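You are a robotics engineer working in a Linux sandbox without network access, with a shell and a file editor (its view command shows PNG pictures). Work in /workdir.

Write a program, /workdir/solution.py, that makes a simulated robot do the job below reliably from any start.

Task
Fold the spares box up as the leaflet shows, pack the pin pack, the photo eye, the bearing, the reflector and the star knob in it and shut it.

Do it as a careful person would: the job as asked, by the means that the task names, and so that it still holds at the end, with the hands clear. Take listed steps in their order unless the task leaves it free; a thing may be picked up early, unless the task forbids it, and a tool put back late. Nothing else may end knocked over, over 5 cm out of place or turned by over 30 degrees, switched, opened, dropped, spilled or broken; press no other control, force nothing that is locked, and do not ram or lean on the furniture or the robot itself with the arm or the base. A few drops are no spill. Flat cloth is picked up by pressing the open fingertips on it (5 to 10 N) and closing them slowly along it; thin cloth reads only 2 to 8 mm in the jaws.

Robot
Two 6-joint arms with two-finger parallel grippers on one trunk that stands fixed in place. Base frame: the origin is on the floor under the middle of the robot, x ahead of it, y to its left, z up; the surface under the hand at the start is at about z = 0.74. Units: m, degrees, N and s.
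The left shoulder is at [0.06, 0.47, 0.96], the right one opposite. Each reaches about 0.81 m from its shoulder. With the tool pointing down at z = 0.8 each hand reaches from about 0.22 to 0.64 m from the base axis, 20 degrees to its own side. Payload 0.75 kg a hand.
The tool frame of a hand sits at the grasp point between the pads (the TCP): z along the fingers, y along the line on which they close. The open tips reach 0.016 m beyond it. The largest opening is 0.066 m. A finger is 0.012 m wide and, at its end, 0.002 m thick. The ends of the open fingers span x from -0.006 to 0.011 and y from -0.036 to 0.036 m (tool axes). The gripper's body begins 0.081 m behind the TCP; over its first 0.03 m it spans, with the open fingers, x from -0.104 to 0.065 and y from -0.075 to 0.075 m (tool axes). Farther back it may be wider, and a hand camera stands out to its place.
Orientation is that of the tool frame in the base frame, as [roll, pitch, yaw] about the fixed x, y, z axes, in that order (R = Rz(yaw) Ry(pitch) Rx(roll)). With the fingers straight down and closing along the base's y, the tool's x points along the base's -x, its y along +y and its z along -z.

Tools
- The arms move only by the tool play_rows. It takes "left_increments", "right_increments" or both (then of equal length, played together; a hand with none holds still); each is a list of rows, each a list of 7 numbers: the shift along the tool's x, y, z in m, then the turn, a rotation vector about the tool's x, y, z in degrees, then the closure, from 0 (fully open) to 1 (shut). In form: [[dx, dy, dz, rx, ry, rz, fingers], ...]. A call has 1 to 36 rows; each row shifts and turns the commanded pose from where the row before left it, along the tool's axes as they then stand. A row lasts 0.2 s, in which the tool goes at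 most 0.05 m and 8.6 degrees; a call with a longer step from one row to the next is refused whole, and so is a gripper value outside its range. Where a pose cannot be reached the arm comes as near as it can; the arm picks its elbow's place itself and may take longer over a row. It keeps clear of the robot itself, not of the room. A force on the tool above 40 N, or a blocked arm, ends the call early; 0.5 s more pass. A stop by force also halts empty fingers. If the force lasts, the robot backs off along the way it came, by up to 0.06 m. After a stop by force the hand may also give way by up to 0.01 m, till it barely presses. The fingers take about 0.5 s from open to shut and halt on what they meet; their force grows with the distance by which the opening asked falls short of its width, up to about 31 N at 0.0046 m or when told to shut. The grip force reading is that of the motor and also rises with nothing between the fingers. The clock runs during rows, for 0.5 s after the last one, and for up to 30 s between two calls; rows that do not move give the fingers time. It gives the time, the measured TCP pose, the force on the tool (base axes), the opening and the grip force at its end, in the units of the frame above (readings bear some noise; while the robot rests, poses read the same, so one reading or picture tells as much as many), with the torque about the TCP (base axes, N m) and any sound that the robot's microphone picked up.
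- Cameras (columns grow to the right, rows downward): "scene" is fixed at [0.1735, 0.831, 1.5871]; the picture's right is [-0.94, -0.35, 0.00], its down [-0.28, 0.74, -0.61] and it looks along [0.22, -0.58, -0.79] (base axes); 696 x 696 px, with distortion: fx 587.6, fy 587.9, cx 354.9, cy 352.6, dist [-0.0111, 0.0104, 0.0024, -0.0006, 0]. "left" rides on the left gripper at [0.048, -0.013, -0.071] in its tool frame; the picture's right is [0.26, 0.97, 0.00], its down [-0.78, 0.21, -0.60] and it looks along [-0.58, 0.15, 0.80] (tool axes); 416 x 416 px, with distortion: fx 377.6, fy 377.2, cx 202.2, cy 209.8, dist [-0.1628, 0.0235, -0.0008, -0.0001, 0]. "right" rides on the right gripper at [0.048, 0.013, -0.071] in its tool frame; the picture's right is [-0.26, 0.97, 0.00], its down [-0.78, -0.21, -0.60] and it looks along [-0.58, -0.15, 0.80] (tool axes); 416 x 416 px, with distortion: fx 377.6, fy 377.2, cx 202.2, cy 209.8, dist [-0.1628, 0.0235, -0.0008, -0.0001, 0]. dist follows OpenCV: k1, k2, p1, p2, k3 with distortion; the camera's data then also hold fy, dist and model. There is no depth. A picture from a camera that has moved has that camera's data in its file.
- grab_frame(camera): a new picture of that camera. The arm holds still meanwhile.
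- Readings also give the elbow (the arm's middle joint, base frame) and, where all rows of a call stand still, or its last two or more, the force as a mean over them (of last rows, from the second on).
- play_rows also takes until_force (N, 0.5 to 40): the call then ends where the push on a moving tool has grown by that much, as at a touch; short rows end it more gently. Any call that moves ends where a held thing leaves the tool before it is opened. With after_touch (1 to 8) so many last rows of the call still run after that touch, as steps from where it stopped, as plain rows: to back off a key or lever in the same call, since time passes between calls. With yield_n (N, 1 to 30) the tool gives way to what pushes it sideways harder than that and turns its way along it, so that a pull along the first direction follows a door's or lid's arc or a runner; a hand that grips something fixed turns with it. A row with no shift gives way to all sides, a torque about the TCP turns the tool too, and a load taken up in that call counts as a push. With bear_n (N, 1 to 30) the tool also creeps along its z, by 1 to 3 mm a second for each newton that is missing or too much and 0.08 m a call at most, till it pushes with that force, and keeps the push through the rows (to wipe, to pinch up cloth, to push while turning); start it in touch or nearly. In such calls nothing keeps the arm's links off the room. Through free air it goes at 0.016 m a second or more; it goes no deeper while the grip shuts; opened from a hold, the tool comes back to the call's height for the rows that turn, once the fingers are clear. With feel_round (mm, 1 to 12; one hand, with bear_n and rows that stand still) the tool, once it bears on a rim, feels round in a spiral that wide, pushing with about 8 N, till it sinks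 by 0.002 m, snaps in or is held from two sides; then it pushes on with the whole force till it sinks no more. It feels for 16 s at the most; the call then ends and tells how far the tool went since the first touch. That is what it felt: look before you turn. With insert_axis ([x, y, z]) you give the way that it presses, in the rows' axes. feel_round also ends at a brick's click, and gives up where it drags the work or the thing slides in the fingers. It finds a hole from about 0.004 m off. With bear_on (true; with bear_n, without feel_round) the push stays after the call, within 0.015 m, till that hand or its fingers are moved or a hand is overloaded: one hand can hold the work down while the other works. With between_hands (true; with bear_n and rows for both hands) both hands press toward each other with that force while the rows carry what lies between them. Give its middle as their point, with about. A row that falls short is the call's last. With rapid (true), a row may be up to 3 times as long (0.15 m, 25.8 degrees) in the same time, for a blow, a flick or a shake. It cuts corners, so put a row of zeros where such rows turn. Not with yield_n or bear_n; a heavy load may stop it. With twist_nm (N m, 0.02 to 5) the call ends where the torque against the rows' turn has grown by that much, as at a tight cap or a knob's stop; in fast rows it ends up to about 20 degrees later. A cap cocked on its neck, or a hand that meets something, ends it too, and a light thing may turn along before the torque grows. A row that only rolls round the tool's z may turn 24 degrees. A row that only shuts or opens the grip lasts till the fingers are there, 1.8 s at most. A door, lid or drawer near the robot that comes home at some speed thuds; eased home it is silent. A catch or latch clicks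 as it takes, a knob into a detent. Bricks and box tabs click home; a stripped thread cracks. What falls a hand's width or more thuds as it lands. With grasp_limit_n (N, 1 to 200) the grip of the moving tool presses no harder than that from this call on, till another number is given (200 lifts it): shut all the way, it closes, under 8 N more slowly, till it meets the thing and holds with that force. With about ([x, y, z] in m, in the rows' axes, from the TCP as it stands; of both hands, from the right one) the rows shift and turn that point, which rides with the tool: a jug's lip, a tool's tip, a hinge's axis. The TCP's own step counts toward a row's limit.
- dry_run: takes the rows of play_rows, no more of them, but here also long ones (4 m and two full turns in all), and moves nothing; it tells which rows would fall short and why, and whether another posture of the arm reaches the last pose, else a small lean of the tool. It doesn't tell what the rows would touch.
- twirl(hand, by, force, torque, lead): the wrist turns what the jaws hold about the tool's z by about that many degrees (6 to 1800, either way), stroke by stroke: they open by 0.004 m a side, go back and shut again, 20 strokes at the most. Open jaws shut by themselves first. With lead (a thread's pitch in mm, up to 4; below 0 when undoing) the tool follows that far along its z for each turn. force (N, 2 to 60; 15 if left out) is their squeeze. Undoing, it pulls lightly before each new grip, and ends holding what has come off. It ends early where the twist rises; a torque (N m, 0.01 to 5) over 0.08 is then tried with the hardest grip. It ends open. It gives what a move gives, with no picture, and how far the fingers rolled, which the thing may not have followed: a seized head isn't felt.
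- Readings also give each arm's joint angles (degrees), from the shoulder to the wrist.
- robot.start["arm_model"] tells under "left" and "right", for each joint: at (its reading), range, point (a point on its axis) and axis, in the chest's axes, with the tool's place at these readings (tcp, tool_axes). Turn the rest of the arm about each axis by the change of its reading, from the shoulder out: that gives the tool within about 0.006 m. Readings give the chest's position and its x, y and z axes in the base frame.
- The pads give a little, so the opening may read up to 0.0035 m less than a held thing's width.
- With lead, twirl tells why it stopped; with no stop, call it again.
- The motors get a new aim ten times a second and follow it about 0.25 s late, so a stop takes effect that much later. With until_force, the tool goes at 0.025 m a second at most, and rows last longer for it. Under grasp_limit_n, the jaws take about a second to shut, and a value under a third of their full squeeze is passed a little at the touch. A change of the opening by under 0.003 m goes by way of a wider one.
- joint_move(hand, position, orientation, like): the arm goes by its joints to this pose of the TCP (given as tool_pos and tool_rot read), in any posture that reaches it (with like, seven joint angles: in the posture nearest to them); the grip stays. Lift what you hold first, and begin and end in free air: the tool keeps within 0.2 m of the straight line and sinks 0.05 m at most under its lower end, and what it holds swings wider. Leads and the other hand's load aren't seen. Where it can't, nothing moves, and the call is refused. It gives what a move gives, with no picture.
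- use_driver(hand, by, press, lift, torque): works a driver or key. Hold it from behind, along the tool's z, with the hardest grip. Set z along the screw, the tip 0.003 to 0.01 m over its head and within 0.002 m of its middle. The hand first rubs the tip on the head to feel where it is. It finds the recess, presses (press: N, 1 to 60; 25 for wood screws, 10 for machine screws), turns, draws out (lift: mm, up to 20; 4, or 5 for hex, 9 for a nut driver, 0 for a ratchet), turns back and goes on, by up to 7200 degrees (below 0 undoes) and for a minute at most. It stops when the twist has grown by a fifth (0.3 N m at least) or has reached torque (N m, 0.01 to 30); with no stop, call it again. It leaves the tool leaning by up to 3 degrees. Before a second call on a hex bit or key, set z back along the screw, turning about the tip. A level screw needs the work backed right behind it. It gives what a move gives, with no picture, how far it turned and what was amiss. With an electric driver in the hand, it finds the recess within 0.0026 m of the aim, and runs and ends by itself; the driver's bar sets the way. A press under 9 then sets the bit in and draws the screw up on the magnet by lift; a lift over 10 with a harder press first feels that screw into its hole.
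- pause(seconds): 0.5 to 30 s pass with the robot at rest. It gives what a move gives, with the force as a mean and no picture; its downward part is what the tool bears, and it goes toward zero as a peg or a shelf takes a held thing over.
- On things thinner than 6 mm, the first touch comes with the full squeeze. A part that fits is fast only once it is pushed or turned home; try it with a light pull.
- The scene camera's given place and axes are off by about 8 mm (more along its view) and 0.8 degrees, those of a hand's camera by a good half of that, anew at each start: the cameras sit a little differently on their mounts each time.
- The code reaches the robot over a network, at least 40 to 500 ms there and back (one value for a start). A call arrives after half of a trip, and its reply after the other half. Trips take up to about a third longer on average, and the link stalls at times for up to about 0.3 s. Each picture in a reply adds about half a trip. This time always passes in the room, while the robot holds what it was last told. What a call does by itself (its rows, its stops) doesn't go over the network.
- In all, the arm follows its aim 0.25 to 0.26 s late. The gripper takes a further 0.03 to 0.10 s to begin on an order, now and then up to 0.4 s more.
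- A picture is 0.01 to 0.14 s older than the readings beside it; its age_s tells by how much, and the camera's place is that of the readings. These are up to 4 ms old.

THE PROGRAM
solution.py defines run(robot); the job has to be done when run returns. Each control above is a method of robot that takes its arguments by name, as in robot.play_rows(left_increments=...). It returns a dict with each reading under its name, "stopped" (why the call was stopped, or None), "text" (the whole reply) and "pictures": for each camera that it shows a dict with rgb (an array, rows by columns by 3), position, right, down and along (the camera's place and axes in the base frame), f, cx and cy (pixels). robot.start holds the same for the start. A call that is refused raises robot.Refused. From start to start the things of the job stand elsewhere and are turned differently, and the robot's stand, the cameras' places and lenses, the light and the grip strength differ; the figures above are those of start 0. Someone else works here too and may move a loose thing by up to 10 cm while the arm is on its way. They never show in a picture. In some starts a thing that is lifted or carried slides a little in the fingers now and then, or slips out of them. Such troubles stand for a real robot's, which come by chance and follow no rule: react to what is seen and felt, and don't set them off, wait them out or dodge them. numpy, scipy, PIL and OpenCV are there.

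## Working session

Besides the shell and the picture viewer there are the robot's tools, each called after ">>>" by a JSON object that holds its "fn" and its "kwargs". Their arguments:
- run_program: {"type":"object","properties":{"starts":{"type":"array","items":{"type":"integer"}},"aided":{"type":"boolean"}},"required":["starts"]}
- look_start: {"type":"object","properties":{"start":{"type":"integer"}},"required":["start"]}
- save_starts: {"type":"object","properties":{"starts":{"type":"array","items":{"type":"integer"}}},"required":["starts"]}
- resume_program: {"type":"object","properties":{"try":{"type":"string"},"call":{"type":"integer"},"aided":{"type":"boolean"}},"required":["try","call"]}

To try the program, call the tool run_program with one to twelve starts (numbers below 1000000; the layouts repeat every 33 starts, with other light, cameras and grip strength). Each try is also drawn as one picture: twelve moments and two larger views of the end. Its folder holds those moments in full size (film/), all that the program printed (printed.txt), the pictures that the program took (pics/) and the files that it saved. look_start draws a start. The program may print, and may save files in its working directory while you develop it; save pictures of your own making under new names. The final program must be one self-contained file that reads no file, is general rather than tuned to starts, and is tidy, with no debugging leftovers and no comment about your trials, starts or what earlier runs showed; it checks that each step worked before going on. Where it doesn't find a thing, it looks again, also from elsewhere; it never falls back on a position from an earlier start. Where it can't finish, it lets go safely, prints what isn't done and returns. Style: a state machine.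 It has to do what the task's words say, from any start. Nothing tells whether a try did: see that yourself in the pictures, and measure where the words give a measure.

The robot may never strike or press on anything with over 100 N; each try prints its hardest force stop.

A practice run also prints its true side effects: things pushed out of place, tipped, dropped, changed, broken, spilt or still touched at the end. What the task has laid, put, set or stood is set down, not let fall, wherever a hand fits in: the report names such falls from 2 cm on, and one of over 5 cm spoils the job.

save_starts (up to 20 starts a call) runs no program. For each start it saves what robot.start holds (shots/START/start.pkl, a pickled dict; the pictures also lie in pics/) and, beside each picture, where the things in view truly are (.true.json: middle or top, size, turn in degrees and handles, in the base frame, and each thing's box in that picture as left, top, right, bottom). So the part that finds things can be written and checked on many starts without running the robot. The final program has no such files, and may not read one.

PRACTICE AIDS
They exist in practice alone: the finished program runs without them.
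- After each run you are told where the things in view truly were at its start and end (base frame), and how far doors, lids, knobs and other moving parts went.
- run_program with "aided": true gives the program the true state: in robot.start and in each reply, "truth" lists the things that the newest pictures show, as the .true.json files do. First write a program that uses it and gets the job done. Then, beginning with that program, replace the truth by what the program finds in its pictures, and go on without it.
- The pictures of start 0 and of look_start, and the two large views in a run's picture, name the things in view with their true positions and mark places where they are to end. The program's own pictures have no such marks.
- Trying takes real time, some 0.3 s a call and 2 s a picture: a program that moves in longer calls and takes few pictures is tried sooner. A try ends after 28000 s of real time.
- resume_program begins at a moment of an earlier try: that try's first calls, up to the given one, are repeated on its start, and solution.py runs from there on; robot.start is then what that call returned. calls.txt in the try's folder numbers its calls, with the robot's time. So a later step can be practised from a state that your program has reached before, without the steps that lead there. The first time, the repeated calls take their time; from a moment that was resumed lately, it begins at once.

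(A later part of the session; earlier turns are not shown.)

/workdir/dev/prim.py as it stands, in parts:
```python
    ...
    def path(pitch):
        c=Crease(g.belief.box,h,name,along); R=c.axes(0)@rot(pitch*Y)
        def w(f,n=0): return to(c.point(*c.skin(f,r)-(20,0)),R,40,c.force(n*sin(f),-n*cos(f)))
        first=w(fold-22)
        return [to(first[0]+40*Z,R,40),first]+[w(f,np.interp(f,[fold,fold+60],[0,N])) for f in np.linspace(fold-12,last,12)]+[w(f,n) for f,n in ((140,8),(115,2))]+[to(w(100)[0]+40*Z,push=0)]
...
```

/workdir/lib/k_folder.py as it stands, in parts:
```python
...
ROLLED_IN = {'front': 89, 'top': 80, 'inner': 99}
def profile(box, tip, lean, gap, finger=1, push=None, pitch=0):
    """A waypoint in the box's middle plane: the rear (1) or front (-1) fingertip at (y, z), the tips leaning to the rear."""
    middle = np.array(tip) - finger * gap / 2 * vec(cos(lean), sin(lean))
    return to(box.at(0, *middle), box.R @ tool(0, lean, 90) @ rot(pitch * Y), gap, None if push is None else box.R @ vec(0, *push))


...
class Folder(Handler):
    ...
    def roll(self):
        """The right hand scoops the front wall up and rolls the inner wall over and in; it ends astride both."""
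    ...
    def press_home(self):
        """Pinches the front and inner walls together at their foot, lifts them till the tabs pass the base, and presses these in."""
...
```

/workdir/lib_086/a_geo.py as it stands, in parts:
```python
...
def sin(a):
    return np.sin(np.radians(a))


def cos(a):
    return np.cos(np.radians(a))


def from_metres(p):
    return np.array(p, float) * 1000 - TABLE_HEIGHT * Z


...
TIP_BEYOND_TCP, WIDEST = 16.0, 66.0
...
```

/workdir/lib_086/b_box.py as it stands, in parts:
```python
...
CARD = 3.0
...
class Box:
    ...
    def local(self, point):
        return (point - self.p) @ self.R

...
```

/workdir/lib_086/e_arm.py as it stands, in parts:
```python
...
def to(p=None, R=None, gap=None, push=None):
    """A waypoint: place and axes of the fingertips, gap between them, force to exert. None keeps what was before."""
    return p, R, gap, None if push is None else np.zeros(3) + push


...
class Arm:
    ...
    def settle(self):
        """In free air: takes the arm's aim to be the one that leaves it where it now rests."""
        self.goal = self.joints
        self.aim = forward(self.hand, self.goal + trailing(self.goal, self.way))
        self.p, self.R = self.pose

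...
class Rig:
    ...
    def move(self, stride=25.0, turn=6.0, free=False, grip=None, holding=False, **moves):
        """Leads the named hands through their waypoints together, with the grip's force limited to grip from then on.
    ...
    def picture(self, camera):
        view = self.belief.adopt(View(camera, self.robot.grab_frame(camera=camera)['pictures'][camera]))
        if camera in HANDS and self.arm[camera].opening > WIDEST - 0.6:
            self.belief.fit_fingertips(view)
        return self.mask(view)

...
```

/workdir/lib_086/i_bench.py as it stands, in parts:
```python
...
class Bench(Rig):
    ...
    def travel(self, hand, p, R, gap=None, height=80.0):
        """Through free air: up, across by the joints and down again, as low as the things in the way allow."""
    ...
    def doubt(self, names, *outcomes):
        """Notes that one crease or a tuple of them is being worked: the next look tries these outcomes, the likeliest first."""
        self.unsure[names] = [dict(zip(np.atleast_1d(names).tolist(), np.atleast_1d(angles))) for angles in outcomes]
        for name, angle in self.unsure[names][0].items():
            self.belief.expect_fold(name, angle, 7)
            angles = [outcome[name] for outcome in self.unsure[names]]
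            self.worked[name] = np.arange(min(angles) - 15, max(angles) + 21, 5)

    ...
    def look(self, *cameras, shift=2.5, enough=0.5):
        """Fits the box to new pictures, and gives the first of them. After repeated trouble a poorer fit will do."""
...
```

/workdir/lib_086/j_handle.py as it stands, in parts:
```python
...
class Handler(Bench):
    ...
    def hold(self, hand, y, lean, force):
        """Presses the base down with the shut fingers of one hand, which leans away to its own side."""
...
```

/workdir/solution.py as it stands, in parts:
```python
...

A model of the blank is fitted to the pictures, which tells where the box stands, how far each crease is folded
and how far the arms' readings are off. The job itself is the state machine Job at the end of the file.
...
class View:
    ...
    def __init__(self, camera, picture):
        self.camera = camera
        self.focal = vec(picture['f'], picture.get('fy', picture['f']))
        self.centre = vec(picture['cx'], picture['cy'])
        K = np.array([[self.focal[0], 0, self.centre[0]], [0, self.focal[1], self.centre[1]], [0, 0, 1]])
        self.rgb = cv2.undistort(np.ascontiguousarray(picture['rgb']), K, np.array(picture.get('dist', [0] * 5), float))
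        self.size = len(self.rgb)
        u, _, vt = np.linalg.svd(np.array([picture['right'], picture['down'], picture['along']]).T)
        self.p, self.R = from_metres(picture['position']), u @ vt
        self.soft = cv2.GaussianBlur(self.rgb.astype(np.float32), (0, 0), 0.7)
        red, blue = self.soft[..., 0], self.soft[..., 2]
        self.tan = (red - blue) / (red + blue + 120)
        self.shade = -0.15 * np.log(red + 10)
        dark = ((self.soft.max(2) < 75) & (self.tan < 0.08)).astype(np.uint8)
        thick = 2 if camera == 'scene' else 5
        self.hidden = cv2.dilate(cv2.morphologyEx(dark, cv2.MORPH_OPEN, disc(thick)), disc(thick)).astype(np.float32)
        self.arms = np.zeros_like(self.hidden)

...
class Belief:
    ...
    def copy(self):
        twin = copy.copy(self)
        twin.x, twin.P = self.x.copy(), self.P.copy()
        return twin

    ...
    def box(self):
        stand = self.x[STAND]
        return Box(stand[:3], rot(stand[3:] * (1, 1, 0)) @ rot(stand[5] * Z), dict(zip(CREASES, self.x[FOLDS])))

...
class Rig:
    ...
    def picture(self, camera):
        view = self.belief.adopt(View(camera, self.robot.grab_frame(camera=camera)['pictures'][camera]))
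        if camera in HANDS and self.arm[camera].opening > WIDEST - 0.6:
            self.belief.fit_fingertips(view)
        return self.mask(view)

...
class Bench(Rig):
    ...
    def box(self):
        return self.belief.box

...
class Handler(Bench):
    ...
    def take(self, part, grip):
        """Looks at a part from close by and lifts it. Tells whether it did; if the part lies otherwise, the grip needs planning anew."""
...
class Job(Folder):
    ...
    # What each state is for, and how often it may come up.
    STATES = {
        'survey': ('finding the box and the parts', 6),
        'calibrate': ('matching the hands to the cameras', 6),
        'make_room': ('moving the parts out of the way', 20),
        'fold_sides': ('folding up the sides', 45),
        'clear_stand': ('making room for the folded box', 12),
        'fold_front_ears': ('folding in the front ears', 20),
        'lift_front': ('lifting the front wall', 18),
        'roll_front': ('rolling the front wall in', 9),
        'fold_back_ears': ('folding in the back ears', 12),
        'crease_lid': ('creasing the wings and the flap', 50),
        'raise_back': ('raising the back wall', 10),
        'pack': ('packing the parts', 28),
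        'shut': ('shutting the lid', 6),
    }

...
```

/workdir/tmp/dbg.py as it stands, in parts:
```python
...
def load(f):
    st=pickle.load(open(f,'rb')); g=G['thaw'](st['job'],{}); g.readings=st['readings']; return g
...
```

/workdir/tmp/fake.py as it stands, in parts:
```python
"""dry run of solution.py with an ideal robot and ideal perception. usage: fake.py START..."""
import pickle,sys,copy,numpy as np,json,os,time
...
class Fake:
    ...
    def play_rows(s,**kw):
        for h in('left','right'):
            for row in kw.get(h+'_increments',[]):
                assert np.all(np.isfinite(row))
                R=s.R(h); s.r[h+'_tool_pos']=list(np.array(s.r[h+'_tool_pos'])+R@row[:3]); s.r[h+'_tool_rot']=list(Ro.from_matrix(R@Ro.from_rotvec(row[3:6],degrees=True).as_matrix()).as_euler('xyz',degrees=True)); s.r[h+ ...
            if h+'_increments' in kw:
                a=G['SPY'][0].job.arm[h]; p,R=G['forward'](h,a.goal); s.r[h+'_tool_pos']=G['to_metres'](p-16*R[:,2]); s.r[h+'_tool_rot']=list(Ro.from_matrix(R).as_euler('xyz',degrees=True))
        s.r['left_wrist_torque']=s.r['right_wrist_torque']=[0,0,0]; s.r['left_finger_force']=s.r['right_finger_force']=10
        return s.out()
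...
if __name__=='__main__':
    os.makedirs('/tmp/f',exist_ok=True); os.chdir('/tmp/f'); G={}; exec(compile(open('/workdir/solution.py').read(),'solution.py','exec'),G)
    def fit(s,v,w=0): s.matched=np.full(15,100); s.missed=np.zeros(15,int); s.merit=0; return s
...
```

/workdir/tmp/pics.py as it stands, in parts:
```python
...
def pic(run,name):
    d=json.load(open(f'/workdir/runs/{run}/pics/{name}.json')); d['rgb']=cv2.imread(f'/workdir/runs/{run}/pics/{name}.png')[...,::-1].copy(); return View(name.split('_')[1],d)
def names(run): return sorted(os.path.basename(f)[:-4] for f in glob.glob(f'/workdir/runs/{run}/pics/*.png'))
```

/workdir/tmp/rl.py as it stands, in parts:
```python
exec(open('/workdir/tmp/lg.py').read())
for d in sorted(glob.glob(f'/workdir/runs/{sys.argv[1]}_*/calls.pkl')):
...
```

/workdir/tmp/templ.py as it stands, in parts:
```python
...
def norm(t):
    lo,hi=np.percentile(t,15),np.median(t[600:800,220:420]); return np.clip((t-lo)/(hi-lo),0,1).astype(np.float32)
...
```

```bash
cd /workdir && cat > tmp/replay.py <<'E'
"""replay.py RUN [last picture]: runs the dev solution.py on the recorded pictures of a try, with an ideal robot"""
import sys,os,glob,json,cv2,time
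sys.path.insert(0,'/workdir/tmp'); import fake; from fake import *
run=sys.argv[1]; n=int(run.split('start')[1]); last=int(sys.argv[2]) if len(sys.argv)>2 else 9999
N=[x for x in sorted(os.path.basename(f)[:-4] for f in glob.glob(f'/workdir/runs/{run}/pics/*.png')) if not x.startswith('000')]
calls=[l.split() for l in open(f'/workdir/runs/{run}/calls.txt') if l.split()[0].isdigit()]
grabs=[i for i,c in enumerate(calls) if c[-1]=='grab_frame']
os.makedirs('/tmp/r',exist_ok=True); os.chdir('/tmp/r'); G=fake.G={}; exec(compile(open('/workdir/solution.py').read(),'solution.py','exec'),G)
class Rep(Fake):
    i=0
    def fresh(s,k): return 0<k<len(grabs) and any(c[-1]=='pause' and float(c[1])-float(b[1])<4.5 for b,c in zip(calls[grabs[k-1]:grabs[k]],calls[grabs[k-1]+1:grabs[k]]))
    def pause(s,**kw):
        st=G['SPY'][0].job.state
        s.r['left_finger_force']=s.r['right_finger_force']=0 if st=='lift_front' and s.fresh(s.i+3) else 10
        return s.out()
    def grab_frame(s,camera):
        while s.i<len(N) and camera not in N[s.i]: G['say']('SKIPPED',N[s.i],'for',camera); s.i+=1
        if s.i>=len(N) or int(N[s.i][:3])>last: raise KeyboardInterrupt
        name=N[s.i]; s.i+=1; d=json.load(open(f'/workdir/runs/{run}/pics/{name}.json')); d['rgb']=cv2.imread(f'/workdir/runs/{run}/pics/{name}.png')[...,::-1].copy()
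        off=np.linalg.norm(np.subtract(Fake.grab_frame(s,camera)['pictures'][camera]['position'],d['position']))*1000
        b=G['SPY'][0].job.belief; G['say'](f'      [{name} off {off:.0f}] R',b.x[18:24],b.x[30:36],'L',b.x[0:6],b.x[12:18],'box',b.box.p[:2],round(b.box.yaw,1))
        return dict(s.out(),pictures={camera:d})
f=Rep(n); J=G['Job']; take=J.take
def take2(g,part,gr): f.min[gr.hand]=part.width; return take(g,part,gr)
J.take=take2; sd=J.set_down
def sd2(g,h,*a): sd(g,h,*a); f.min[h]=2
J.set_down=sd2
G['run'](f)
E
./mk; time python tmp/replay.py 086_start115 395; cut -c1-200 /tmp/r/log.txt | grep -v "scene off" | tail -120
```

```text
END #442 t=427 real 38s cpu 59s roll_front {'survey': 1, 'calibrate': 2, 'make_room': 1, 'fold_sides': 12, 'clear_stand': 3, 'fold_front_ears': 6, 'lift_front': 3, 'roll_front': 4}
      [061_left off 10] R [-0.2  0.  -0.1  0.9  1.  -2.6] [-3.7  1.5 -2.4 -0.5  0.   0.1] L [-0.  -0.4  0.8  0.8 -0.4 -2. ] [-4.6  0.2  8.7  0.2  0.5 -0.5] box [388.5 270.6] 25.2
  #62 look l 93/15  
      [070_left off 4] R [-0.2  0.  -0.1  0.9  1.  -2.5] [-3.7  1.5 -2.4 -0.5  0.   0.1] L [-0.  -0.5  0.8  0.8 -0.4 -2. ] [-4.6  0.2  8.7  0.2  0.5 -0.5] box [385.6 267.6] 25.3
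  #90 look l+s 404/15  ->side-=33
 #90 work side- 33 along0 pitch0 at [400.6 278.4] 26
      [073_left off 6] R [-0.2  0.  -0.1  0.9  1.  -2.5] [-3.7  1.5 -2.4 -0.5  0.   0.1] L [-0.  -0.5  0.8  0.8 -0.4 -2. ] [-4.6  0.2  8.7  0.2  0.5 -0.5] box [400.6 278.4] 25.9
  #92 look l 110/2  
      [080_left off 4] R [-0.2  0.  -0.1  0.9  1.  -2.5] [-3.7  1.5 -2.4 -0.5  0.   0.1] L [-0.  -0.5  0.8  0.8 -0.4 -2. ] [-4.6  0.2  8.7  0.2  0.5 -0.5] box [400.2 277.7] 26.0
  #107 look l+s 493/31  ->side-=70
 #107 work side- 70 along0 pitch0 at [400.2 279.1] 26
      [083_left off 1] R [-0.2  0.  -0.1  0.9  1.  -2.6] [-3.7  1.5 -2.4 -0.5  0.   0.1] L [-0.  -0.5  0.8  0.8 -0.4 -2. ] [-4.6  0.2  8.6  0.2  0.5 -0.5] box [400.2 279.1] 25.9
  #109 look l 163/11  
      [093_left off 2] R [-0.2  0.  -0.1  0.9  1.  -2.6] [-3.7  1.5 -2.4 -0.5  0.   0.1] L [-0.  -0.5  0.8  0.8 -0.4 -2.1] [-4.6  0.2  8.6  0.2  0.5 -0.5] box [399. 279.] 26.1
  #118 look l+s 537/62  ->side-=93 ->front ear-=-27 ->back ear-=-29
 #118 work side+ 0 along0 pitch0 at [400.6 279.2] 26
      [096_left off 5] R [-0.2  0.  -0.1  0.9  1.  -2.6] [-3.7  1.5 -2.4 -0.5 -0.   0.1] L [-0.  -0.5  0.8  0.8 -0.4 -2.1] [-4.5  0.3  8.6  0.3  0.5 -0.5] box [400.6 279.2] 26.0
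  #120 look l 163/8  
      [098_left off 5] R [-0.2  0.  -0.1  0.9  1.  -2.6] [-3.7  1.5 -2.4 -0.5  0.   0.1] L [-0.  -0.5  0.8  0.7 -0.4 -2.1] [-4.6  0.3  8.6  0.3  0.5 -0.5] box [402.3 278. ] 25.9
  #122 look l 122/1  
      [113_left off 1] R [-0.1  0.  -0.1  0.9  1.  -2.5] [-3.7  1.5 -2.4 -0.5  0.   0.1] L [-0.  -0.5  0.9  0.7 -0.4 -2.1] [-4.6  0.3  8.6  0.3  0.5 -0.5] box [406.9 278.7] 25.8
  #141 look l+s 602/25  ->side+=-0
 #141 work side+ 10 along0 pitch0 at [400.5 279.3] 26
      [116_left off 10] R [-0.2  0.  -0.1  0.9  0.9 -2.5] [-3.7  1.5 -2.4 -0.5  0.   0.1] L [-0.1 -0.5  0.8  0.7 -0.3 -2.1] [-4.6  0.3  8.6  0.3  0.5 -0.5] box [400.5 279.3] 25.7
  #143 look l 102/1  
      [128_left off 3] R [-0.1  0.1 -0.1  0.9  0.9 -2.5] [-3.8  1.5 -2.4 -0.5  0.   0.1] L [-0.1 -0.5  0.9  0.7 -0.3 -2.2] [-4.6  0.3  8.6  0.3  0.5 -0.5] box [405.8 279.1] 25.6
  #159 look l+s 582/38  ->side+=3
 #159 work side+ 0 along0 pitch0 at [398.1 279.1] 26
      [131_left off 1] R [-0.1  0.1 -0.1  0.9  0.9 -2.4] [-3.8  1.5 -2.4 -0.5  0.1  0.1] L [-0.1 -0.5  0.9  0.7 -0.3 -2.2] [-4.6  0.3  8.5  0.3  0.5 -0.5] box [398.1 279.1] 25.5
  #161 look l 108/1  
      [156_left off 1] R [-0.1  0.1 -0.1  0.9  0.9 -2.4] [-3.8  1.5 -2.4 -0.5  0.1  0.1] L [-0.1 -0.5  0.9  0.7 -0.3 -2.2] [-4.6  0.3  8.5  0.3  0.5 -0.5] box [403.4 279.4] 25.4
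  #189 look l+s 556/32  ->side+=11
 #189 work side+ 10 along0 pitch0 at [394.4 277.7] 25
      [159_left off 2] R [-0.1  0.1 -0.1  0.9  0.9 -2.4] [-3.8  1.5 -2.4 -0.5  0.1  0.1] L [-0.1 -0.5  0.9  0.6 -0.3 -2.2] [-4.6  0.3  8.5  0.3  0.5 -0.5] box [394.4 277.7] 25.5
  #191 look l 90/16  
      [167_left off 4] R [-0.1  0.1 -0.1  0.9  0.9 -2.4] [-3.8  1.5 -2.4 -0.5  0.1  0.1] L [-0.1 -0.5  0.9  0.6 -0.3 -2.2] [-4.6  0.3  8.5  0.3  0.5 -0.5] box [399.  278.1] 25.3
  #207 look l+s 544/19  ->side+=31
 #207 work side+ 31 along0 pitch0 at [385.9 275.3] 25
      [170_left off 2] R [-0.1  0.1 -0.1  0.9  0.9 -2.4] [-3.8  1.5 -2.4 -0.5  0.1  0.1] L [-0.1 -0.5  0.9  0.6 -0.4 -2.2] [-4.6  0.3  8.5  0.3  0.5 -0.5] box [385.9 275.3] 25.3
  #209 look l 101/7  
      [177_left off 5] R [-0.1  0.1 -0.2  0.9  0.9 -2.4] [-3.8  1.5 -2.4 -0.5  0.1  0.1] L [-0.1 -0.5  0.9  0.6 -0.4 -2.2] [-4.6  0.3  8.5  0.3  0.5 -0.5] box [386.8 275.1] 25.2
  #224 look l+s 522/19  ->side+=67
 #224 work side+ 67 along0 pitch0 at [381.8 274.4] 25
      [180_left off 2] R [-0.1  0.1 -0.2  0.9  0.9 -2.4] [-3.8  1.5 -2.4 -0.5  0.1  0.1] L [-0.1 -0.5  0.9  0.6 -0.3 -2.2] [-4.6  0.3  8.5  0.3  0.6 -0.5] box [381.8 274.4] 25.0
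  #226 look l 117/10  
      [189_left off 2] R [-0.1  0.1 -0.2  0.9  0.9 -2.4] [-3.8  1.5 -2.4 -0.5  0.1  0.1] L [-0.1 -0.5  0.9  0.6 -0.4 -2.2] [-4.6  0.3  8.5  0.3  0.5 -0.5] box [382.4 274.3] 24.9
  #235 look l+s 547/51  ->side+=86 ->front ear+=-20 ->back ear+=-20
#235 t=173 [17s cpu 27] clear_stand
 #235 take pin pack [592.7 -80.3] right [114.  15. -20.]
SKIPPED 192_left for right
SKIPPED 201_left for right
SKIPPED 202_scene for right
      [205_right off 4] R [-0.1  0.1 -0.2  0.9  0.9 -2.4] [-3.8  1.5 -2.4 -0.5  0.1  0.1] L [-0.1 -0.5  0.9  0.6 -0.4 -2.2] [-4.6  0.3  8.5  0.3  0.6 -0.5] box [379.4 272.3] 24.8
   spot pin pack r True
 #247 take photo eye [296.1 -38.6] right [90. 15.  0.]
      [217_right off 3] R [-0.1  0.1 -0.2  0.9  0.9 -2.4] [-3.8  1.5 -2.5 -0.5  0.1  0.1] L [-0.1 -0.5  0.9  0.6 -0.4 -2.2] [-4.6  0.3  8.5  0.3  0.6 -0.5] box [379.4 272.3] 24.8
   spot photo eye r True
#258 t=205 [19s cpu 29] fold_front_ears
 #258 take reflector [395.6 -11.8] right [114.  15.   0.]
      [230_right off 3] R [-0.1  0.1 -0.2  0.9  0.9 -2.4] [-3.8  1.5 -2.5 -0.5  0.1  0.1] L [-0.1 -0.5  0.9  0.6 -0.4 -2.2] [-4.6  0.3  8.5  0.3  0.6 -0.5] box [379.4 272.3] 24.8
   spot reflector r True
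 #269 take star knob [ 481.7 -110.3] right [40.5 15.   0. ]
      [241_right off 4] R [-0.1  0.1 -0.2  0.9  0.8 -2.4] [-3.8  1.5 -2.6 -0.5  0.1  0.1] L [-0.1 -0.5  0.9  0.6 -0.4 -2.2] [-4.6  0.3  8.5  0.3  0.6 -0.5] box [379.4 272.3] 24.8
   spot star knob r True
 #280 carry from [379.4 272.3] 25 to [388.   2.]
      [255_left off 4] R [-0.1  0.1 -0.2  0.9  0.8 -2.5] [-3.8  1.5 -2.6 -0.5  0.1  0.2] L [-0.1 -0.5  0.9  0.6 -0.4 -2.2] [-4.6  0.3  8.5  0.3  0.6 -0.5] box [379.4 272.3] 24.8
  #283 look l 178/50  
      [260_left off 3] R [-0.1  0.1 -0.2  0.8  0.8 -2.5] [-3.8  1.5 -2.6 -0.5  0.1  0.2] L [-0.1 -0.5  0.9  0.6 -0.4 -2.2] [-4.6  0.3  8.5  0.3  0.6 -0.5] box [388.   2.] 0.0
  #289 look l+s 541/85  
      [263_left off 2] R [-0.2  0.1 -0.2  0.8  0.9 -2.5] [-3.8  1.5 -2.6 -0.5  0.1  0.2] L [-0.1 -0.5  0.8  0.6 -0.3 -2.1] [-4.6  0.3  8.5  0.3  0.6 -0.5] box [387.7   3.9] 0.9
  #292 look l+s 593/59  
 #294 turn_ear front ear- (-10, -10) 1.5
      [268_right off 2] R [-0.2  0.1 -0.2  0.9  0.9 -2.6] [-3.7  1.5 -2.6 -0.5  0.1  0.2] L [-0.1 -0.5  0.9  0.6 -0.4 -2. ] [-4.6  0.4  8.5  0.3  0.6 -0.5] box [387.5   3.7] 0.9
  #296 look r 43/16  ->front ear-=-28
      [276_right off 1] R [-0.2  0.1 -0.2  0.9  0.8 -2.6] [-3.7  1.6 -2.6 -0.5  0.1  0.2] L [-0.1 -0.4  0.8  0.6 -0.4 -2. ] [-4.6  0.4  8.4  0.3  0.6 -0.5] box [385.9   4.5] 0.8
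  #304 look r+s 614/49  ->front ear-=83
 #304 turn_ear front ear+ (0, 10) 1.5
      [279_right off 2] R [-0.2  0.2 -0.2  0.9  0.8 -2.7] [-3.7  1.4 -2.6 -0.6  0.   0.2] L [-0.1 -0.4  0.8  0.6 -0.4 -2. ] [-4.6  0.4  8.5  0.4  0.6 -0.5] box [383.5   3.5] -0.1
  #306 look r 90/30  ->front ear+=-24
      [286_right off 3] R [-0.2  0.2 -0.2  1.   0.9 -2.7] [-3.7  1.4 -2.6 -0.6  0.   0.2] L [-0.1 -0.4  0.8  0.6 -0.4 -2. ] [-4.6  0.4  8.5  0.4  0.6 -0.5] box [383.6   4. ] 0.4
  #314 look r+s 606/62  ->front ear+=82
#315 t=287 [24s cpu 37] lift_front
 #315 work inner 0 along0 pitch0 at [385.7   6.7] -2
      [291_right off 1] R [-0.3  0.1 -0.1  1.   0.8 -2.8] [-3.6  1.4 -2.6 -0.6 -0.   0.1] L [-0.1 -0.4  0.8  0.6 -0.4 -2. ] [-4.6  0.4  8.5  0.4  0.6 -0.5] box [385.7   6.7] -2.3
  #318 look r 68/3  
      [293_right off 1] R [-0.3  0.2 -0.1  1.   0.9 -2.8] [-3.6  1.4 -2.6 -0.6 -0.   0.1] L [-0.1 -0.4  0.8  0.6 -0.4 -2. ] [-4.6  0.4  8.5  0.4  0.6 -0.5] box [386.7   6.3] -2.2
  #320 look r 55/3  
      [307_right off 2] R [-0.3  0.2 -0.1  1.   0.9 -2.8] [-3.6  1.4 -2.6 -0.6 -0.   0.2] L [-0.1 -0.4  0.8  0.6 -0.4 -2. ] [-4.6  0.4  8.5  0.4  0.6 -0.5] box [387.    2.2] -2.0
  #339 look r+s 496/18  ->inner=8
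 #339 work inner 0 along0 pitch0 at [385.4   6.3] -2
      [310_right off 3] R [-0.3  0.2 -0.1  1.   0.9 -2.8] [-3.6  1.4 -2.6 -0.6 -0.   0.2] L [-0.1 -0.4  0.8  0.6 -0.3 -2. ] [-4.6  0.4  8.5  0.4  0.6 -0.5] box [385.4   6.3] -2.4
  #341 look r 51/1  
      [323_right off 1] R [-0.3  0.2 -0.1  1.   0.9 -2.8] [-3.6  1.4 -2.6 -0.6 -0.   0.2] L [-0.1 -0.4  0.8  0.6 -0.3 -2. ] [-4.6  0.4  8.5  0.4  0.6 -0.5] box [386.2   2.3] -2.1
  #360 look r+s 483/16  ->inner=22
#360 t=313 [26s cpu 39] roll_front
      [327_left off 7] R [-0.3  0.2 -0.1  1.   0.9 -2.8] [-3.6  1.5 -2.5 -0.6 -0.   0.2] L [-0.1 -0.4  0.8  0.6 -0.3 -2. ] [-4.6  0.4  8.5  0.4  0.6 -0.5] box [385.8   7.2] -2.4
  #364 look l+s 466/62  
 #366 roll
      [332_right off 3] R [-0.3  0.2 -0.1  1.1  0.9 -2.8] [-3.6  1.5 -2.5 -0.6 -0.   0.2] L [-0.1 -0.4  0.7  0.6 -0.2 -2. ] [-4.5  0.5  8.5  0.4  0.5 -0.5] box [386.1   7.9] -2.4
  #368 look r 46/23  
      [349_right off 2] R [-0.3  0.2 -0.1  1.   0.9 -2.8] [-3.6  1.5 -2.6 -0.6 -0.   0.2] L [-0.  -0.4  0.7  0.6 -0.3 -2. ] [-4.5  0.5  8.5  0.4  0.5 -0.5] box [386.6   8. ] -2.2
  #385 look r+s 409/109  ->front=45 ->top=16 ->inner=36
 #385 roll
      [352_right off 2] R [-0.3  0.1 -0.   1.   0.9 -2.9] [-3.6  1.4 -2.6 -0.6 -0.   0.2] L [-0.  -0.4  0.7  0.5 -0.2 -1.9] [-4.5  0.5  8.5  0.4  0.5 -0.5] box [386.8   8.6] -2.1
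  #387 look r 33/6  
      [369_right off 3] R [-0.3  0.1 -0.   1.   0.9 -2.9] [-3.6  1.5 -2.6 -0.6 -0.   0.2] L [-0.  -0.4  0.7  0.5 -0.2 -1.9] [-4.5  0.5  8.5  0.4  0.5 -0.5] box [387.2   8.5] -2.3
  #404 look r+s 378/34  ->front=24 ->top=40 ->inner=78
 #404 roll
      [372_right off 2] R [-0.3  0.1 -0.   1.   0.8 -2.9] [-3.5  1.5 -2.6 -0.6 -0.   0.2] L [-0.  -0.4  0.7  0.5 -0.2 -1.9] [-4.5  0.5  8.5  0.4  0.5 -0.5] box [387.2   9.3] -2.0
  #406 poor fit 11/21
  #407 look r+s 310/55  
      [389_right off 3] R [-0.2  0.1 -0.   1.   0.8 -2.9] [-3.5  1.5 -2.7 -0.6 -0.   0.2] L [-0.  -0.4  0.7  0.5 -0.2 -1.9] [-4.5  0.5  8.5  0.4  0.5 -0.5] box [387.7   9.5] -1.8
  #424 look r+s 367/50  ->front=45 ->top=30 ->inner=69
 #424 roll
      [393_right off 1] R [-0.2  0.1 -0.   1.   0.8 -2.9] [-3.5  1.5 -2.7 -0.6 -0.   0.2] L [-0.  -0.4  0.7  0.5 -0.2 -1.9] [-4.5  0.5  8.5  0.4  0.5 -0.5] box [387.5   9.5] -1.8
  #426 poor fit 12/29
  #427 look r+s 311/63  
SKIPPED 405_scene for right
SKIPPED 407_left for right
SKIPPED 408_scene for right
END #442 t=427 real 38s cpu 59s roll_front {'survey': 1, 'calibrate': 2, 'make_room': 1, 'fold_sides': 12, 'clear_stand': 3, 'fold_front_ears': 6, 'lift_front': 3, 'roll_front': 4}
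real	0m38.180s
user	0m59.617s
sys	0m0.276s
```

```bash
cd /workdir && mkdir -p runs/rep115 && cp /tmp/r/ck_360.pkl runs/rep115/ && cat > dev/e_roll9.py <<'E'

def peek(g,tag,cams=('scene','right')):
    for c in cams: g.picture(c)
    a=g.arm['right']; p,R=a.pose; b=g.box; y=R[:,1]*np.sign(R[:,1]@b.R[:,1]); tip=b.local(p+y*a.opening/2); f=np.array(g.readings['right_contact_force'])@b.R; s=g.robot
    say(f"#{s.n} {tag} tip {tip[1]:.0f},{tip[2]:.0f} gap {a.opening:.0f} F {f[1]:.0f},{f[2]:.0f} |",*[f"{s.fold[k]:.0f}{'' if s.seen.get(k,-9)>s.n-2 else '?'}" for k in ('front','top','inner','front ear-','front ear+','side-','side+')],'box',(from_metres(s.box['centre'])-b.p)[:2],loud=True)
def wake(g):
    g.readings=g.robot.pause(seconds=0.5)
    for a in g.arm.values(): a.gap=a.order=min(a.opening,WIDEST); a.settle()
def roll2(self):
    arm = self.arm['right']
    from_flat = ((104, 1, 36), (90, 1, 36), (85, 7, 36), (80, 14, 38), (77, 25, 40),
                 (77, 37, 40), (77, 50, 37), (77, 63, 32), (77, 76, 26), (77, 88, 20))
    from_half_way = ((104, 5, 42), (42, 16, 42), (38, 40, 42), (38, 65, 40), (38, 86, 35), (58, 86, 22))
    arc = from_flat if self.box.fold['front'] < 22 else from_half_way
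    def scoop():
        return [profile(self.box, (-79 - r * cos(a), CARD / 2 + r * sin(a)), lean, 0) for r, a, lean in arc]
    def astride(y, z, lean, outer, push=(0, 0)):
        return profile(self.box, (y, z), lean, (y - outer) / cos(lean), push=push)
    self.travel('right', scoop()[0][0] + 60 * Z, scoop()[0][1], WIDEST)
    self.look('right', shift=2)
    self.move(right=[to(gap=0), to(), to(scoop()[0][0] + 10 * Z), scoop()[0]], stride=10, free=True, grip=200)
    peek(self,'low')
    self.doubt(tuple(ROLLED_IN), tuple(ROLLED_IN.values()),
               (50, 50, 47), (51, 31, 69), (50, 20, 40), (42, 5, 20), (22, 4, 15), (3, 2, 12))
    self.move(right=scoop()[1:], stride=8, turn=4, grip=200)
    peek(self,'scooped')
    for way in [(-90, 60, 20, -90), (-78, 58, 20, -78, (5, 0)), (-67, 55, 20, -94, (6, -7)), (-64, 48, 15, -94, (2, -12)),(-61, 42, 10, -88, (0, -11)), (-54, 34, 5, -88, (0, -7)), (-47, 25, 0, -87, (0, -5)),(-47, 14, 0, -85, (0, -2)), (-50, 7, 0, -83)]:
        self.move(right=[astride(*way)], stride=4, turn=4); peek(self,way[:2])
    self.move(right=[astride(-57, 6, 0, -82), astride(-62, 7, 0, -81)], stride=4); peek(self,'end')
def main(g):
    wake(g); g.hold('left', 5, 43, 21); roll2(g); g.press_home(); say('clicks',g.clicks,loud=True); peek(g,'done')
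E
./mk -r rep115/ck_360 -e dev/e_roll9.py; sed -n '288,293p' runs/086_start115/calls.txt
```

```text
288 555.6 s play_rows
289 559.4 s play_rows
290 559.5 s grab_frame
291 559.8 s grab_frame
292 564.6 s play_rows
293 569.5 s play_rows
```

>>> {"fn": "resume_program", "kwargs": {"try": "086_start115", "call": 291, "aided": true}}

```text
start 115: the program ran to its end; ended at 633 s after 58 calls; force stops 0; side effects: spares is still touched; picture: runs/088_start115/film.png
truly, at the start (base frame, m): spares box middle [0.387, 0.267, 0.741], turned 26.0 degrees; pin pack middle [0.595, -0.081, 0.751], turned 114.0 degrees; spares box inside top [0.386, 0.269, 0.743], turned 26.0 degrees; photo eye middle [0.297, -0.046, 0.75], turned -89.0 degrees; bearing middle [0.481, -0.213, 0.748], turned 0.0 degrees; reflector middle [0.396, -0.013, 0.748], turned 115.0 degrees; star knob middle [0.483, -0.11, 0.752], turned 65.0 degrees; spares box left side middle [0.288, 0.22, 0.741], turned to 0.0 degrees (shut 90.0, open 0.0); spares box front wall middle [0.431, 0.176, 0.741], turned to -0.0 degrees (shut 90.0, open 0.0); spares box left front ear middle [0.334, 0.126, 0.741], turned to -0.0 degrees (shut 90.0, open 0.0); spares box wall top middle [0.442, 0.152, 0.741], turned to -0.0 degrees (shut 90.0, open 0.0); spares box back wall middle [0.343, 0.359, 0.741], turned to -0.0 degrees (shut 90.0, open 0.0); spares box left back ear middle [0.245, 0.311, 0.741], turned to 0.0 degrees (shut 90.0, open 0.0); spares box inner wall middle [0.453, 0.129, 0.741], turned to 0.0 degrees (shut 90.0, open 0.0); spares box right side middle [0.485, 0.315, 0.741], turned to 0.0 degrees (shut 90.0, open 0.0); spares box right front ear middle [0.53, 0.221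, 0.741], turned to -0.0 degrees (shut 90.0, open 0.0)
truly, at the end (base frame, m): spares box middle [0.391, 0.008, 0.741], turned -1.0 degrees; pin pack middle [0.388, -0.251, 0.751], turned 35.0 degrees; spares box inside top [0.391, 0.01, 0.743], turned -1.0 degrees; photo eye middle [0.535, -0.271, 0.75], turned -155.0 degrees; bearing middle [0.481, -0.213, 0.748], turned 0.0 degrees; reflector middle [0.554, -0.172, 0.748], turned 31.0 degrees; star knob middle [0.57, -0.085, 0.752], turned 61.0 degrees; spares box back wall middle [0.394, 0.11, 0.741], turned to 0.1 degrees (shut 90.0, open 0.0); spares box left side middle [0.304, 0.01, 0.764], turned to 89.2 degrees (shut 90.0, open 0.0); spares box right side middle [0.478, 0.006, 0.764], turned to 89.1 degrees (shut 90.0, open 0.0); spares box inner wall middle [0.388, -0.104, 0.803], turned to 41.1 degrees (shut 90.0, open 0.0); spares box left front ear middle [0.331, -0.068, 0.764], turned to 86.4 degrees (shut 90.0, open 0.0); spares box front wall middle [0.389, -0.085, 0.759], turned to 49.9 degrees (shut 90.0, open 0.0); spares box right front ear middle [0.447, -0.071, 0.764], turned to 86.4 degrees (shut 90.0, open 0.0); spares box wall top middle [0.388, -0.102, 0.779], turned to 0.0 degrees (shut 90.0, open 0.0); spares box left back ear middle [0.295, 0.109, 0.764], turned to -28.2 degrees (shut 90.0, open 0.0)
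truly, parts that move: spares box left side turns from 90 (shut) to 0 (open) degrees: 0 at the start, 0 to 154 on the way, 89.2 at the end; spares box front wall turns from 90 (shut) to 0 (open) degrees: -0 at the start, -0.1 to 90.6 on the way, 49.9 at the end; spares box left front ear turns from 90 (shut) to 0 (open) degrees: -0 at the start, -56.9 to 148.3 on the way, 86.4 at the end; spares box wall top turns from 90 (shut) to 0 (open) degrees: -0 at the start, -7.9 to 16.5 on the way, 0 at the end; spares box back wall turns from 90 (shut) to 0 (open) degrees: -0 at the start, -0 to 1.3 on the way, 0.1 at the end; spares box left back ear turns from 90 (shut) to 0 (open) degrees: 0 at the start, -56.8 to 0.2 on the way, -28.2 at the end; spares box inner wall turns from 90 (shut) to 0 (open) degrees: 0 at the start, -0.1 to 122.2 on the way, 41.1 at the end; spares box right side turns from 90 (shut) to 0 (open) degrees: 0 at the start, 0 to 151.7 on the way, 89.1 at the end
#372 low tip -184,3 gap 0 F -3,5 | 0 2 21 83 84 87 89 box [ 2.7 -2.6]
#375 scooped tip -86,77 gap 0 F -9,3 | 68 11 36 87 87 86 87 box [ 2.7 -1.6]
#378 (-90, 60) tip -95,59 gap 0 F 1,4 | 72 7 27 87 88 86 87 box [ 2.7 -1.6]
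#381 (-78, 58) tip -73,64 gap 0 F -9,2 | 91 7 26 90 90 86 87 box [ 2.7 -1.6]
#384 (-67, 55) tip -57,61 gap 29 F 1,9 | 91 16 51 90 90 86 87 box [ 2.7 -1.6]
#387 (-64, 48) tip -66,45 gap 29 F -4,10 | 79 16 104 88 88 86 87 box [ 2.7 -1.6]
#390 (-61, 42) tip -61,37 gap 29 F -3,8 | 84 15 118 89 89 89 89 box [ 2.7 -1.6]
#393 (-54, 34) tip -54,29 gap 35 F -4,6 | 85 14 122 89 89 89 89 box [ 2.7 -1.6]
#396 (-47, 25) tip -52,17 gap 40 F -10,2 | 74 5 69 88 88 89 89 box [ 2.7 -1.6]
#399 (-47, 14) tip -49,10 gap 40 F -9,2 | 78 5 68 89 89 89 89 box [ 2.7 -1.6]
#402 (-50, 7) tip -52,5 gap 33 F -2,3 | 77 5 68 89 89 89 89 box [ 2.7 -1.6]
#405 end tip -60,2 gap 27 F 10,-7 | 78 3 68 89 89 89 89 box [ 2.7 -1.6]
clicks 0
#418 done tip -140,126 gap 66 F 9,-1 | 50 0 41 86 86 89 89 box [ 3.2 -2.2]
END #418 t=628 real 115s cpu 5s roll_front {'survey': 1, 'calibrate': 2, 'make_room': 1, 'fold_sides': 12, 'clear_stand': 3, 'fold_front_ears': 6, 'lift_front': 3, 'roll_front': 1}
```

```bash
cd /workdir && cat > dev/e_roll10.py <<'E'

def peek(g,tag,cams=('scene',)):
    for c in cams: g.picture(c)
    a=g.arm['right']; p,R=a.pose; b=g.box; y=R[:,1]*np.sign(R[:,1]@b.R[:,1]); tip=b.local(p+y*a.opening/2); f=np.array(g.readings['right_contact_force'])@b.R; s=g.robot
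    say(f"#{s.n} {tag} tip {tip[1]:.0f},{tip[2]:.0f} gap {a.opening:.0f} F {f[1]:.0f},{f[2]:.0f} |",*[f"{s.fold[k]:.0f}{'' if s.seen.get(k,-9)>s.n-2 else '?'}" for k in ('front','top','inner')],loud=True)
def wake(g):
    g.readings=g.robot.pause(seconds=0.5)
    for a in g.arm.values(): a.gap=a.order=min(a.opening,WIDEST); a.settle()
def roll2(self,slow=True):
    arm = self.arm['right']
    arc = ((104, 5, 42), (42, 16, 42), (38, 40, 42), (38, 65, 40), (38, 86, 35))
    def scoop():
        return [profile(self.box, (-79 - r * cos(a), CARD / 2 + r * sin(a)), lean, 0) for r, a, lean in arc]
    self.travel('right', scoop()[0][0] + 60 * Z, scoop()[0][1], WIDEST)
    self.look('right', shift=2)
    self.move(right=[to(gap=0), to(), to(scoop()[0][0] + 10 * Z), scoop()[0]], stride=10, free=True, grip=200)
    self.doubt(tuple(ROLLED_IN), tuple(ROLLED_IN.values()),
               (50, 50, 47), (51, 31, 69), (50, 20, 40), (50, 0, 48), (42, 5, 20), (22, 4, 15), (3, 2, 12))
    self.move(right=scoop()[1:], stride=8, turn=4, grip=200)
    peek(self,'scooped')
    for y,z,lean,gap,push in [(-83,51,40,0,(0,0)),(-84,51,40,26,(0,0)),(-84,45,20,26,(0,-5)),(-84,39,5,26,(0,-7)),(-84,31,0,24,(0,-5)),(-83,25,0,17,(0,-3)),(-82,22,0,12,(0,0)),(-82,22,0,19,(0,0)),(-82,7,0,19,(0,0))]:
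        self.move(right=[profile(self.box,(y,z),lean,gap,-1,push)], stride=4, turn=4); peek(self,(y,z,lean,gap))
def main(g):
    wake(g); g.hold('left', 5, 43, 21); g.roll(); g.press_home(); say('clicks',g.clicks,loud=True); peek(g,'first')
    roll2(g); g.press_home(); say('clicks',g.clicks,loud=True); peek(g,'done')
E
./mk -r rep115/ck_360 -e dev/e_roll10.py; grep -h -B3 " roll$" runs/08[25]_*/log.txt | grep -c roll; grep -h "\->inner=" runs/08[25]_*/log.txt | grep -v front= | sed 's/.*\] *[-0-9.]* //' | tr '\n' ';'
```

```text
48
 ->inner=13; ->inner=14;top=0(4) inner=16(12) ->inner=16; ->inner=15;top=-0(7) inner=16(7) ->inner=16; ->inner=15;top=-0(8) inner=14(5) ->inner=14;top=-0(5) inner=15(10) ->inner=15;top=0(6) inner=13(9) ->inner=13; ->inner=14;top=0(7) inner=14(6) ->inner=14; ->inner=13;top=0(4) ->inner=15; ->inner=17; ->inner=14; ->inner=15; ->inner=15; ->inner=16;top=0(6) inner=16(11) ->inner=16;top=-0(8) inner=15(7) ->inner=15;top=-0(9) inner=13(2) side+=85(89) ->inner=13;top=0(6) inner=14(8) ->inner=14;top=0(5) inner=16(10) ->inner=16;top=0(7) inner=14(7) ->inner=14;
```

>>> {"fn": "resume_program", "kwargs": {"try": "086_start115", "call": 291, "aided": true}}

```text
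start 115: the program ran to its end; ended at 672 s after 63 calls; force stops 0; side effects: spares is still touched; picture: runs/089_start115/film.png
truly, at the start (base frame, m): spares box middle [0.387, 0.267, 0.741], turned 26.0 degrees; pin pack middle [0.595, -0.081, 0.751], turned 114.0 degrees; spares box inside top [0.386, 0.269, 0.743], turned 26.0 degrees; photo eye middle [0.297, -0.046, 0.75], turned -89.0 degrees; bearing middle [0.481, -0.213, 0.748], turned 0.0 degrees; reflector middle [0.396, -0.013, 0.748], turned 115.0 degrees; star knob middle [0.483, -0.11, 0.752], turned 65.0 degrees; spares box left side middle [0.288, 0.22, 0.741], turned to 0.0 degrees (shut 90.0, open 0.0); spares box front wall middle [0.431, 0.176, 0.741], turned to -0.0 degrees (shut 90.0, open 0.0); spares box left front ear middle [0.334, 0.126, 0.741], turned to -0.0 degrees (shut 90.0, open 0.0); spares box wall top middle [0.442, 0.152, 0.741], turned to -0.0 degrees (shut 90.0, open 0.0); spares box back wall middle [0.343, 0.359, 0.741], turned to -0.0 degrees (shut 90.0, open 0.0); spares box left back ear middle [0.245, 0.311, 0.741], turned to 0.0 degrees (shut 90.0, open 0.0); spares box inner wall middle [0.453, 0.129, 0.741], turned to 0.0 degrees (shut 90.0, open 0.0); spares box right side middle [0.485, 0.315, 0.741], turned to 0.0 degrees (shut 90.0, open 0.0); spares box right front ear middle [0.53, 0.221, 0.741], turned to -0.0 degrees (shut 90.0, open 0.0)
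truly, at the end (base frame, m): spares box middle [0.391, 0.008, 0.741], turned -2.0 degrees; pin pack middle [0.388, -0.251, 0.751], turned 35.0 degrees; spares box inside top [0.391, 0.01, 0.743], turned -2.0 degrees; photo eye middle [0.535, -0.271, 0.75], turned -155.0 degrees; bearing middle [0.481, -0.213, 0.748], turned 0.0 degrees; reflector middle [0.554, -0.172, 0.748], turned 31.0 degrees; star knob middle [0.57, -0.085, 0.752], turned 61.0 degrees; spares box back wall middle [0.394, 0.11, 0.741], turned to 0.1 degrees (shut 90.0, open 0.0); spares box left side middle [0.304, 0.011, 0.764], turned to 90.7 degrees (shut 90.0, open 0.0); spares box right side middle [0.477, 0.006, 0.764], turned to 90.5 degrees (shut 90.0, open 0.0); spares box inner wall middle [0.388, -0.077, 0.789], turned to 81.3 degrees (shut 90.0, open 0.0); spares box left front ear middle [0.331, -0.067, 0.764], turned to 87.9 degrees (shut 90.0, open 0.0); spares box front wall middle [0.388, -0.085, 0.759], turned to 52.2 degrees (shut 90.0, open 0.0); spares box right front ear middle [0.446, -0.07, 0.764], turned to 87.7 degrees (shut 90.0, open 0.0); spares box wall top middle [0.387, -0.098, 0.781], turned to 32.8 degrees (shut 90.0, open 0.0); spares box left back ear middle [0.295, 0.109, 0.764], turned to -28.1 degrees (shut 90.0, open 0.0)
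truly, parts that move: spares box left side turns from 90 (shut) to 0 (open) degrees: 0 at the start, 0 to 90.9 on the way, 90.7 at the end; spares box front wall turns from 90 (shut) to 0 (open) degrees: -0 at the start, -0 to 90.7 on the way, 52.2 at the end; spares box left front ear turns from 90 (shut) to 0 (open) degrees: -0 at the start, -0 to 90.1 on the way, 87.9 at the end; spares box wall top turns from 90 (shut) to 0 (open) degrees: -0 at the start, -6.7 to 60.3 on the way, 32.8 at the end; spares box back wall turns from 90 (shut) to 0 (open) degrees: -0 at the start, -0 to 0.2 on the way, 0.1 at the end; spares box left back ear turns from 90 (shut) to 0 (open) degrees: 0 at the start, -28.2 to 0 on the way, -28.1 at the end; spares box inner wall turns from 90 (shut) to 0 (open) degrees: 0 at the start, 0 to 138.8 on the way, 81.3 at the end; spares box right side turns from 90 (shut) to 0 (open) degrees: 0 at the start, 0 to 90.9 on the way, 90.5 at the end
clicks 0
#387 first tip -140,125 gap 66 F 9,-1 | 49 0 43
#393 scooped tip -86,36 gap 0 F -9,2 | 86 0 43
#395 (-83, 51, 40, 0) tip -87,47 gap 0 F 5,-6 | 85 0 43
#397 (-84, 51, 40, 26) tip -67,66 gap 26 F -2,-4 | 85 2 58
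#399 (-84, 45, 20, 26) tip -65,50 gap 26 F -7,4 | 81 6 98
#401 (-84, 39, 5, 26) tip -63,38 gap 26 F -6,6 | 83 9 120
#403 (-84, 31, 0, 24) tip -59,31 gap 26 F -7,6 | 86 10 128
#405 (-83, 25, 0, 17) tip -62,28 gap 20 F 5,6 | 90 9 138
#407 (-82, 22, 0, 12) tip -65,26 gap 16 F 6,10 | 91 16 138
#409 (-82, 22, 0, 19) tip -64,24 gap 17 F -5,9 | 87 7 130
#411 (-82, 7, 0, 19) tip -60,18 gap 21 F -4,15 | 91 16 138
clicks 0
#423 done tip -141,126 gap 66 F 8,-2 | 52 33 81
END #423 t=666 real 208s cpu 11s roll_front {'survey': 1, 'calibrate': 2, 'make_room': 1, 'fold_sides': 12, 'clear_stand': 3, 'fold_front_ears': 6, 'lift_front': 3, 'roll_front': 1}
```

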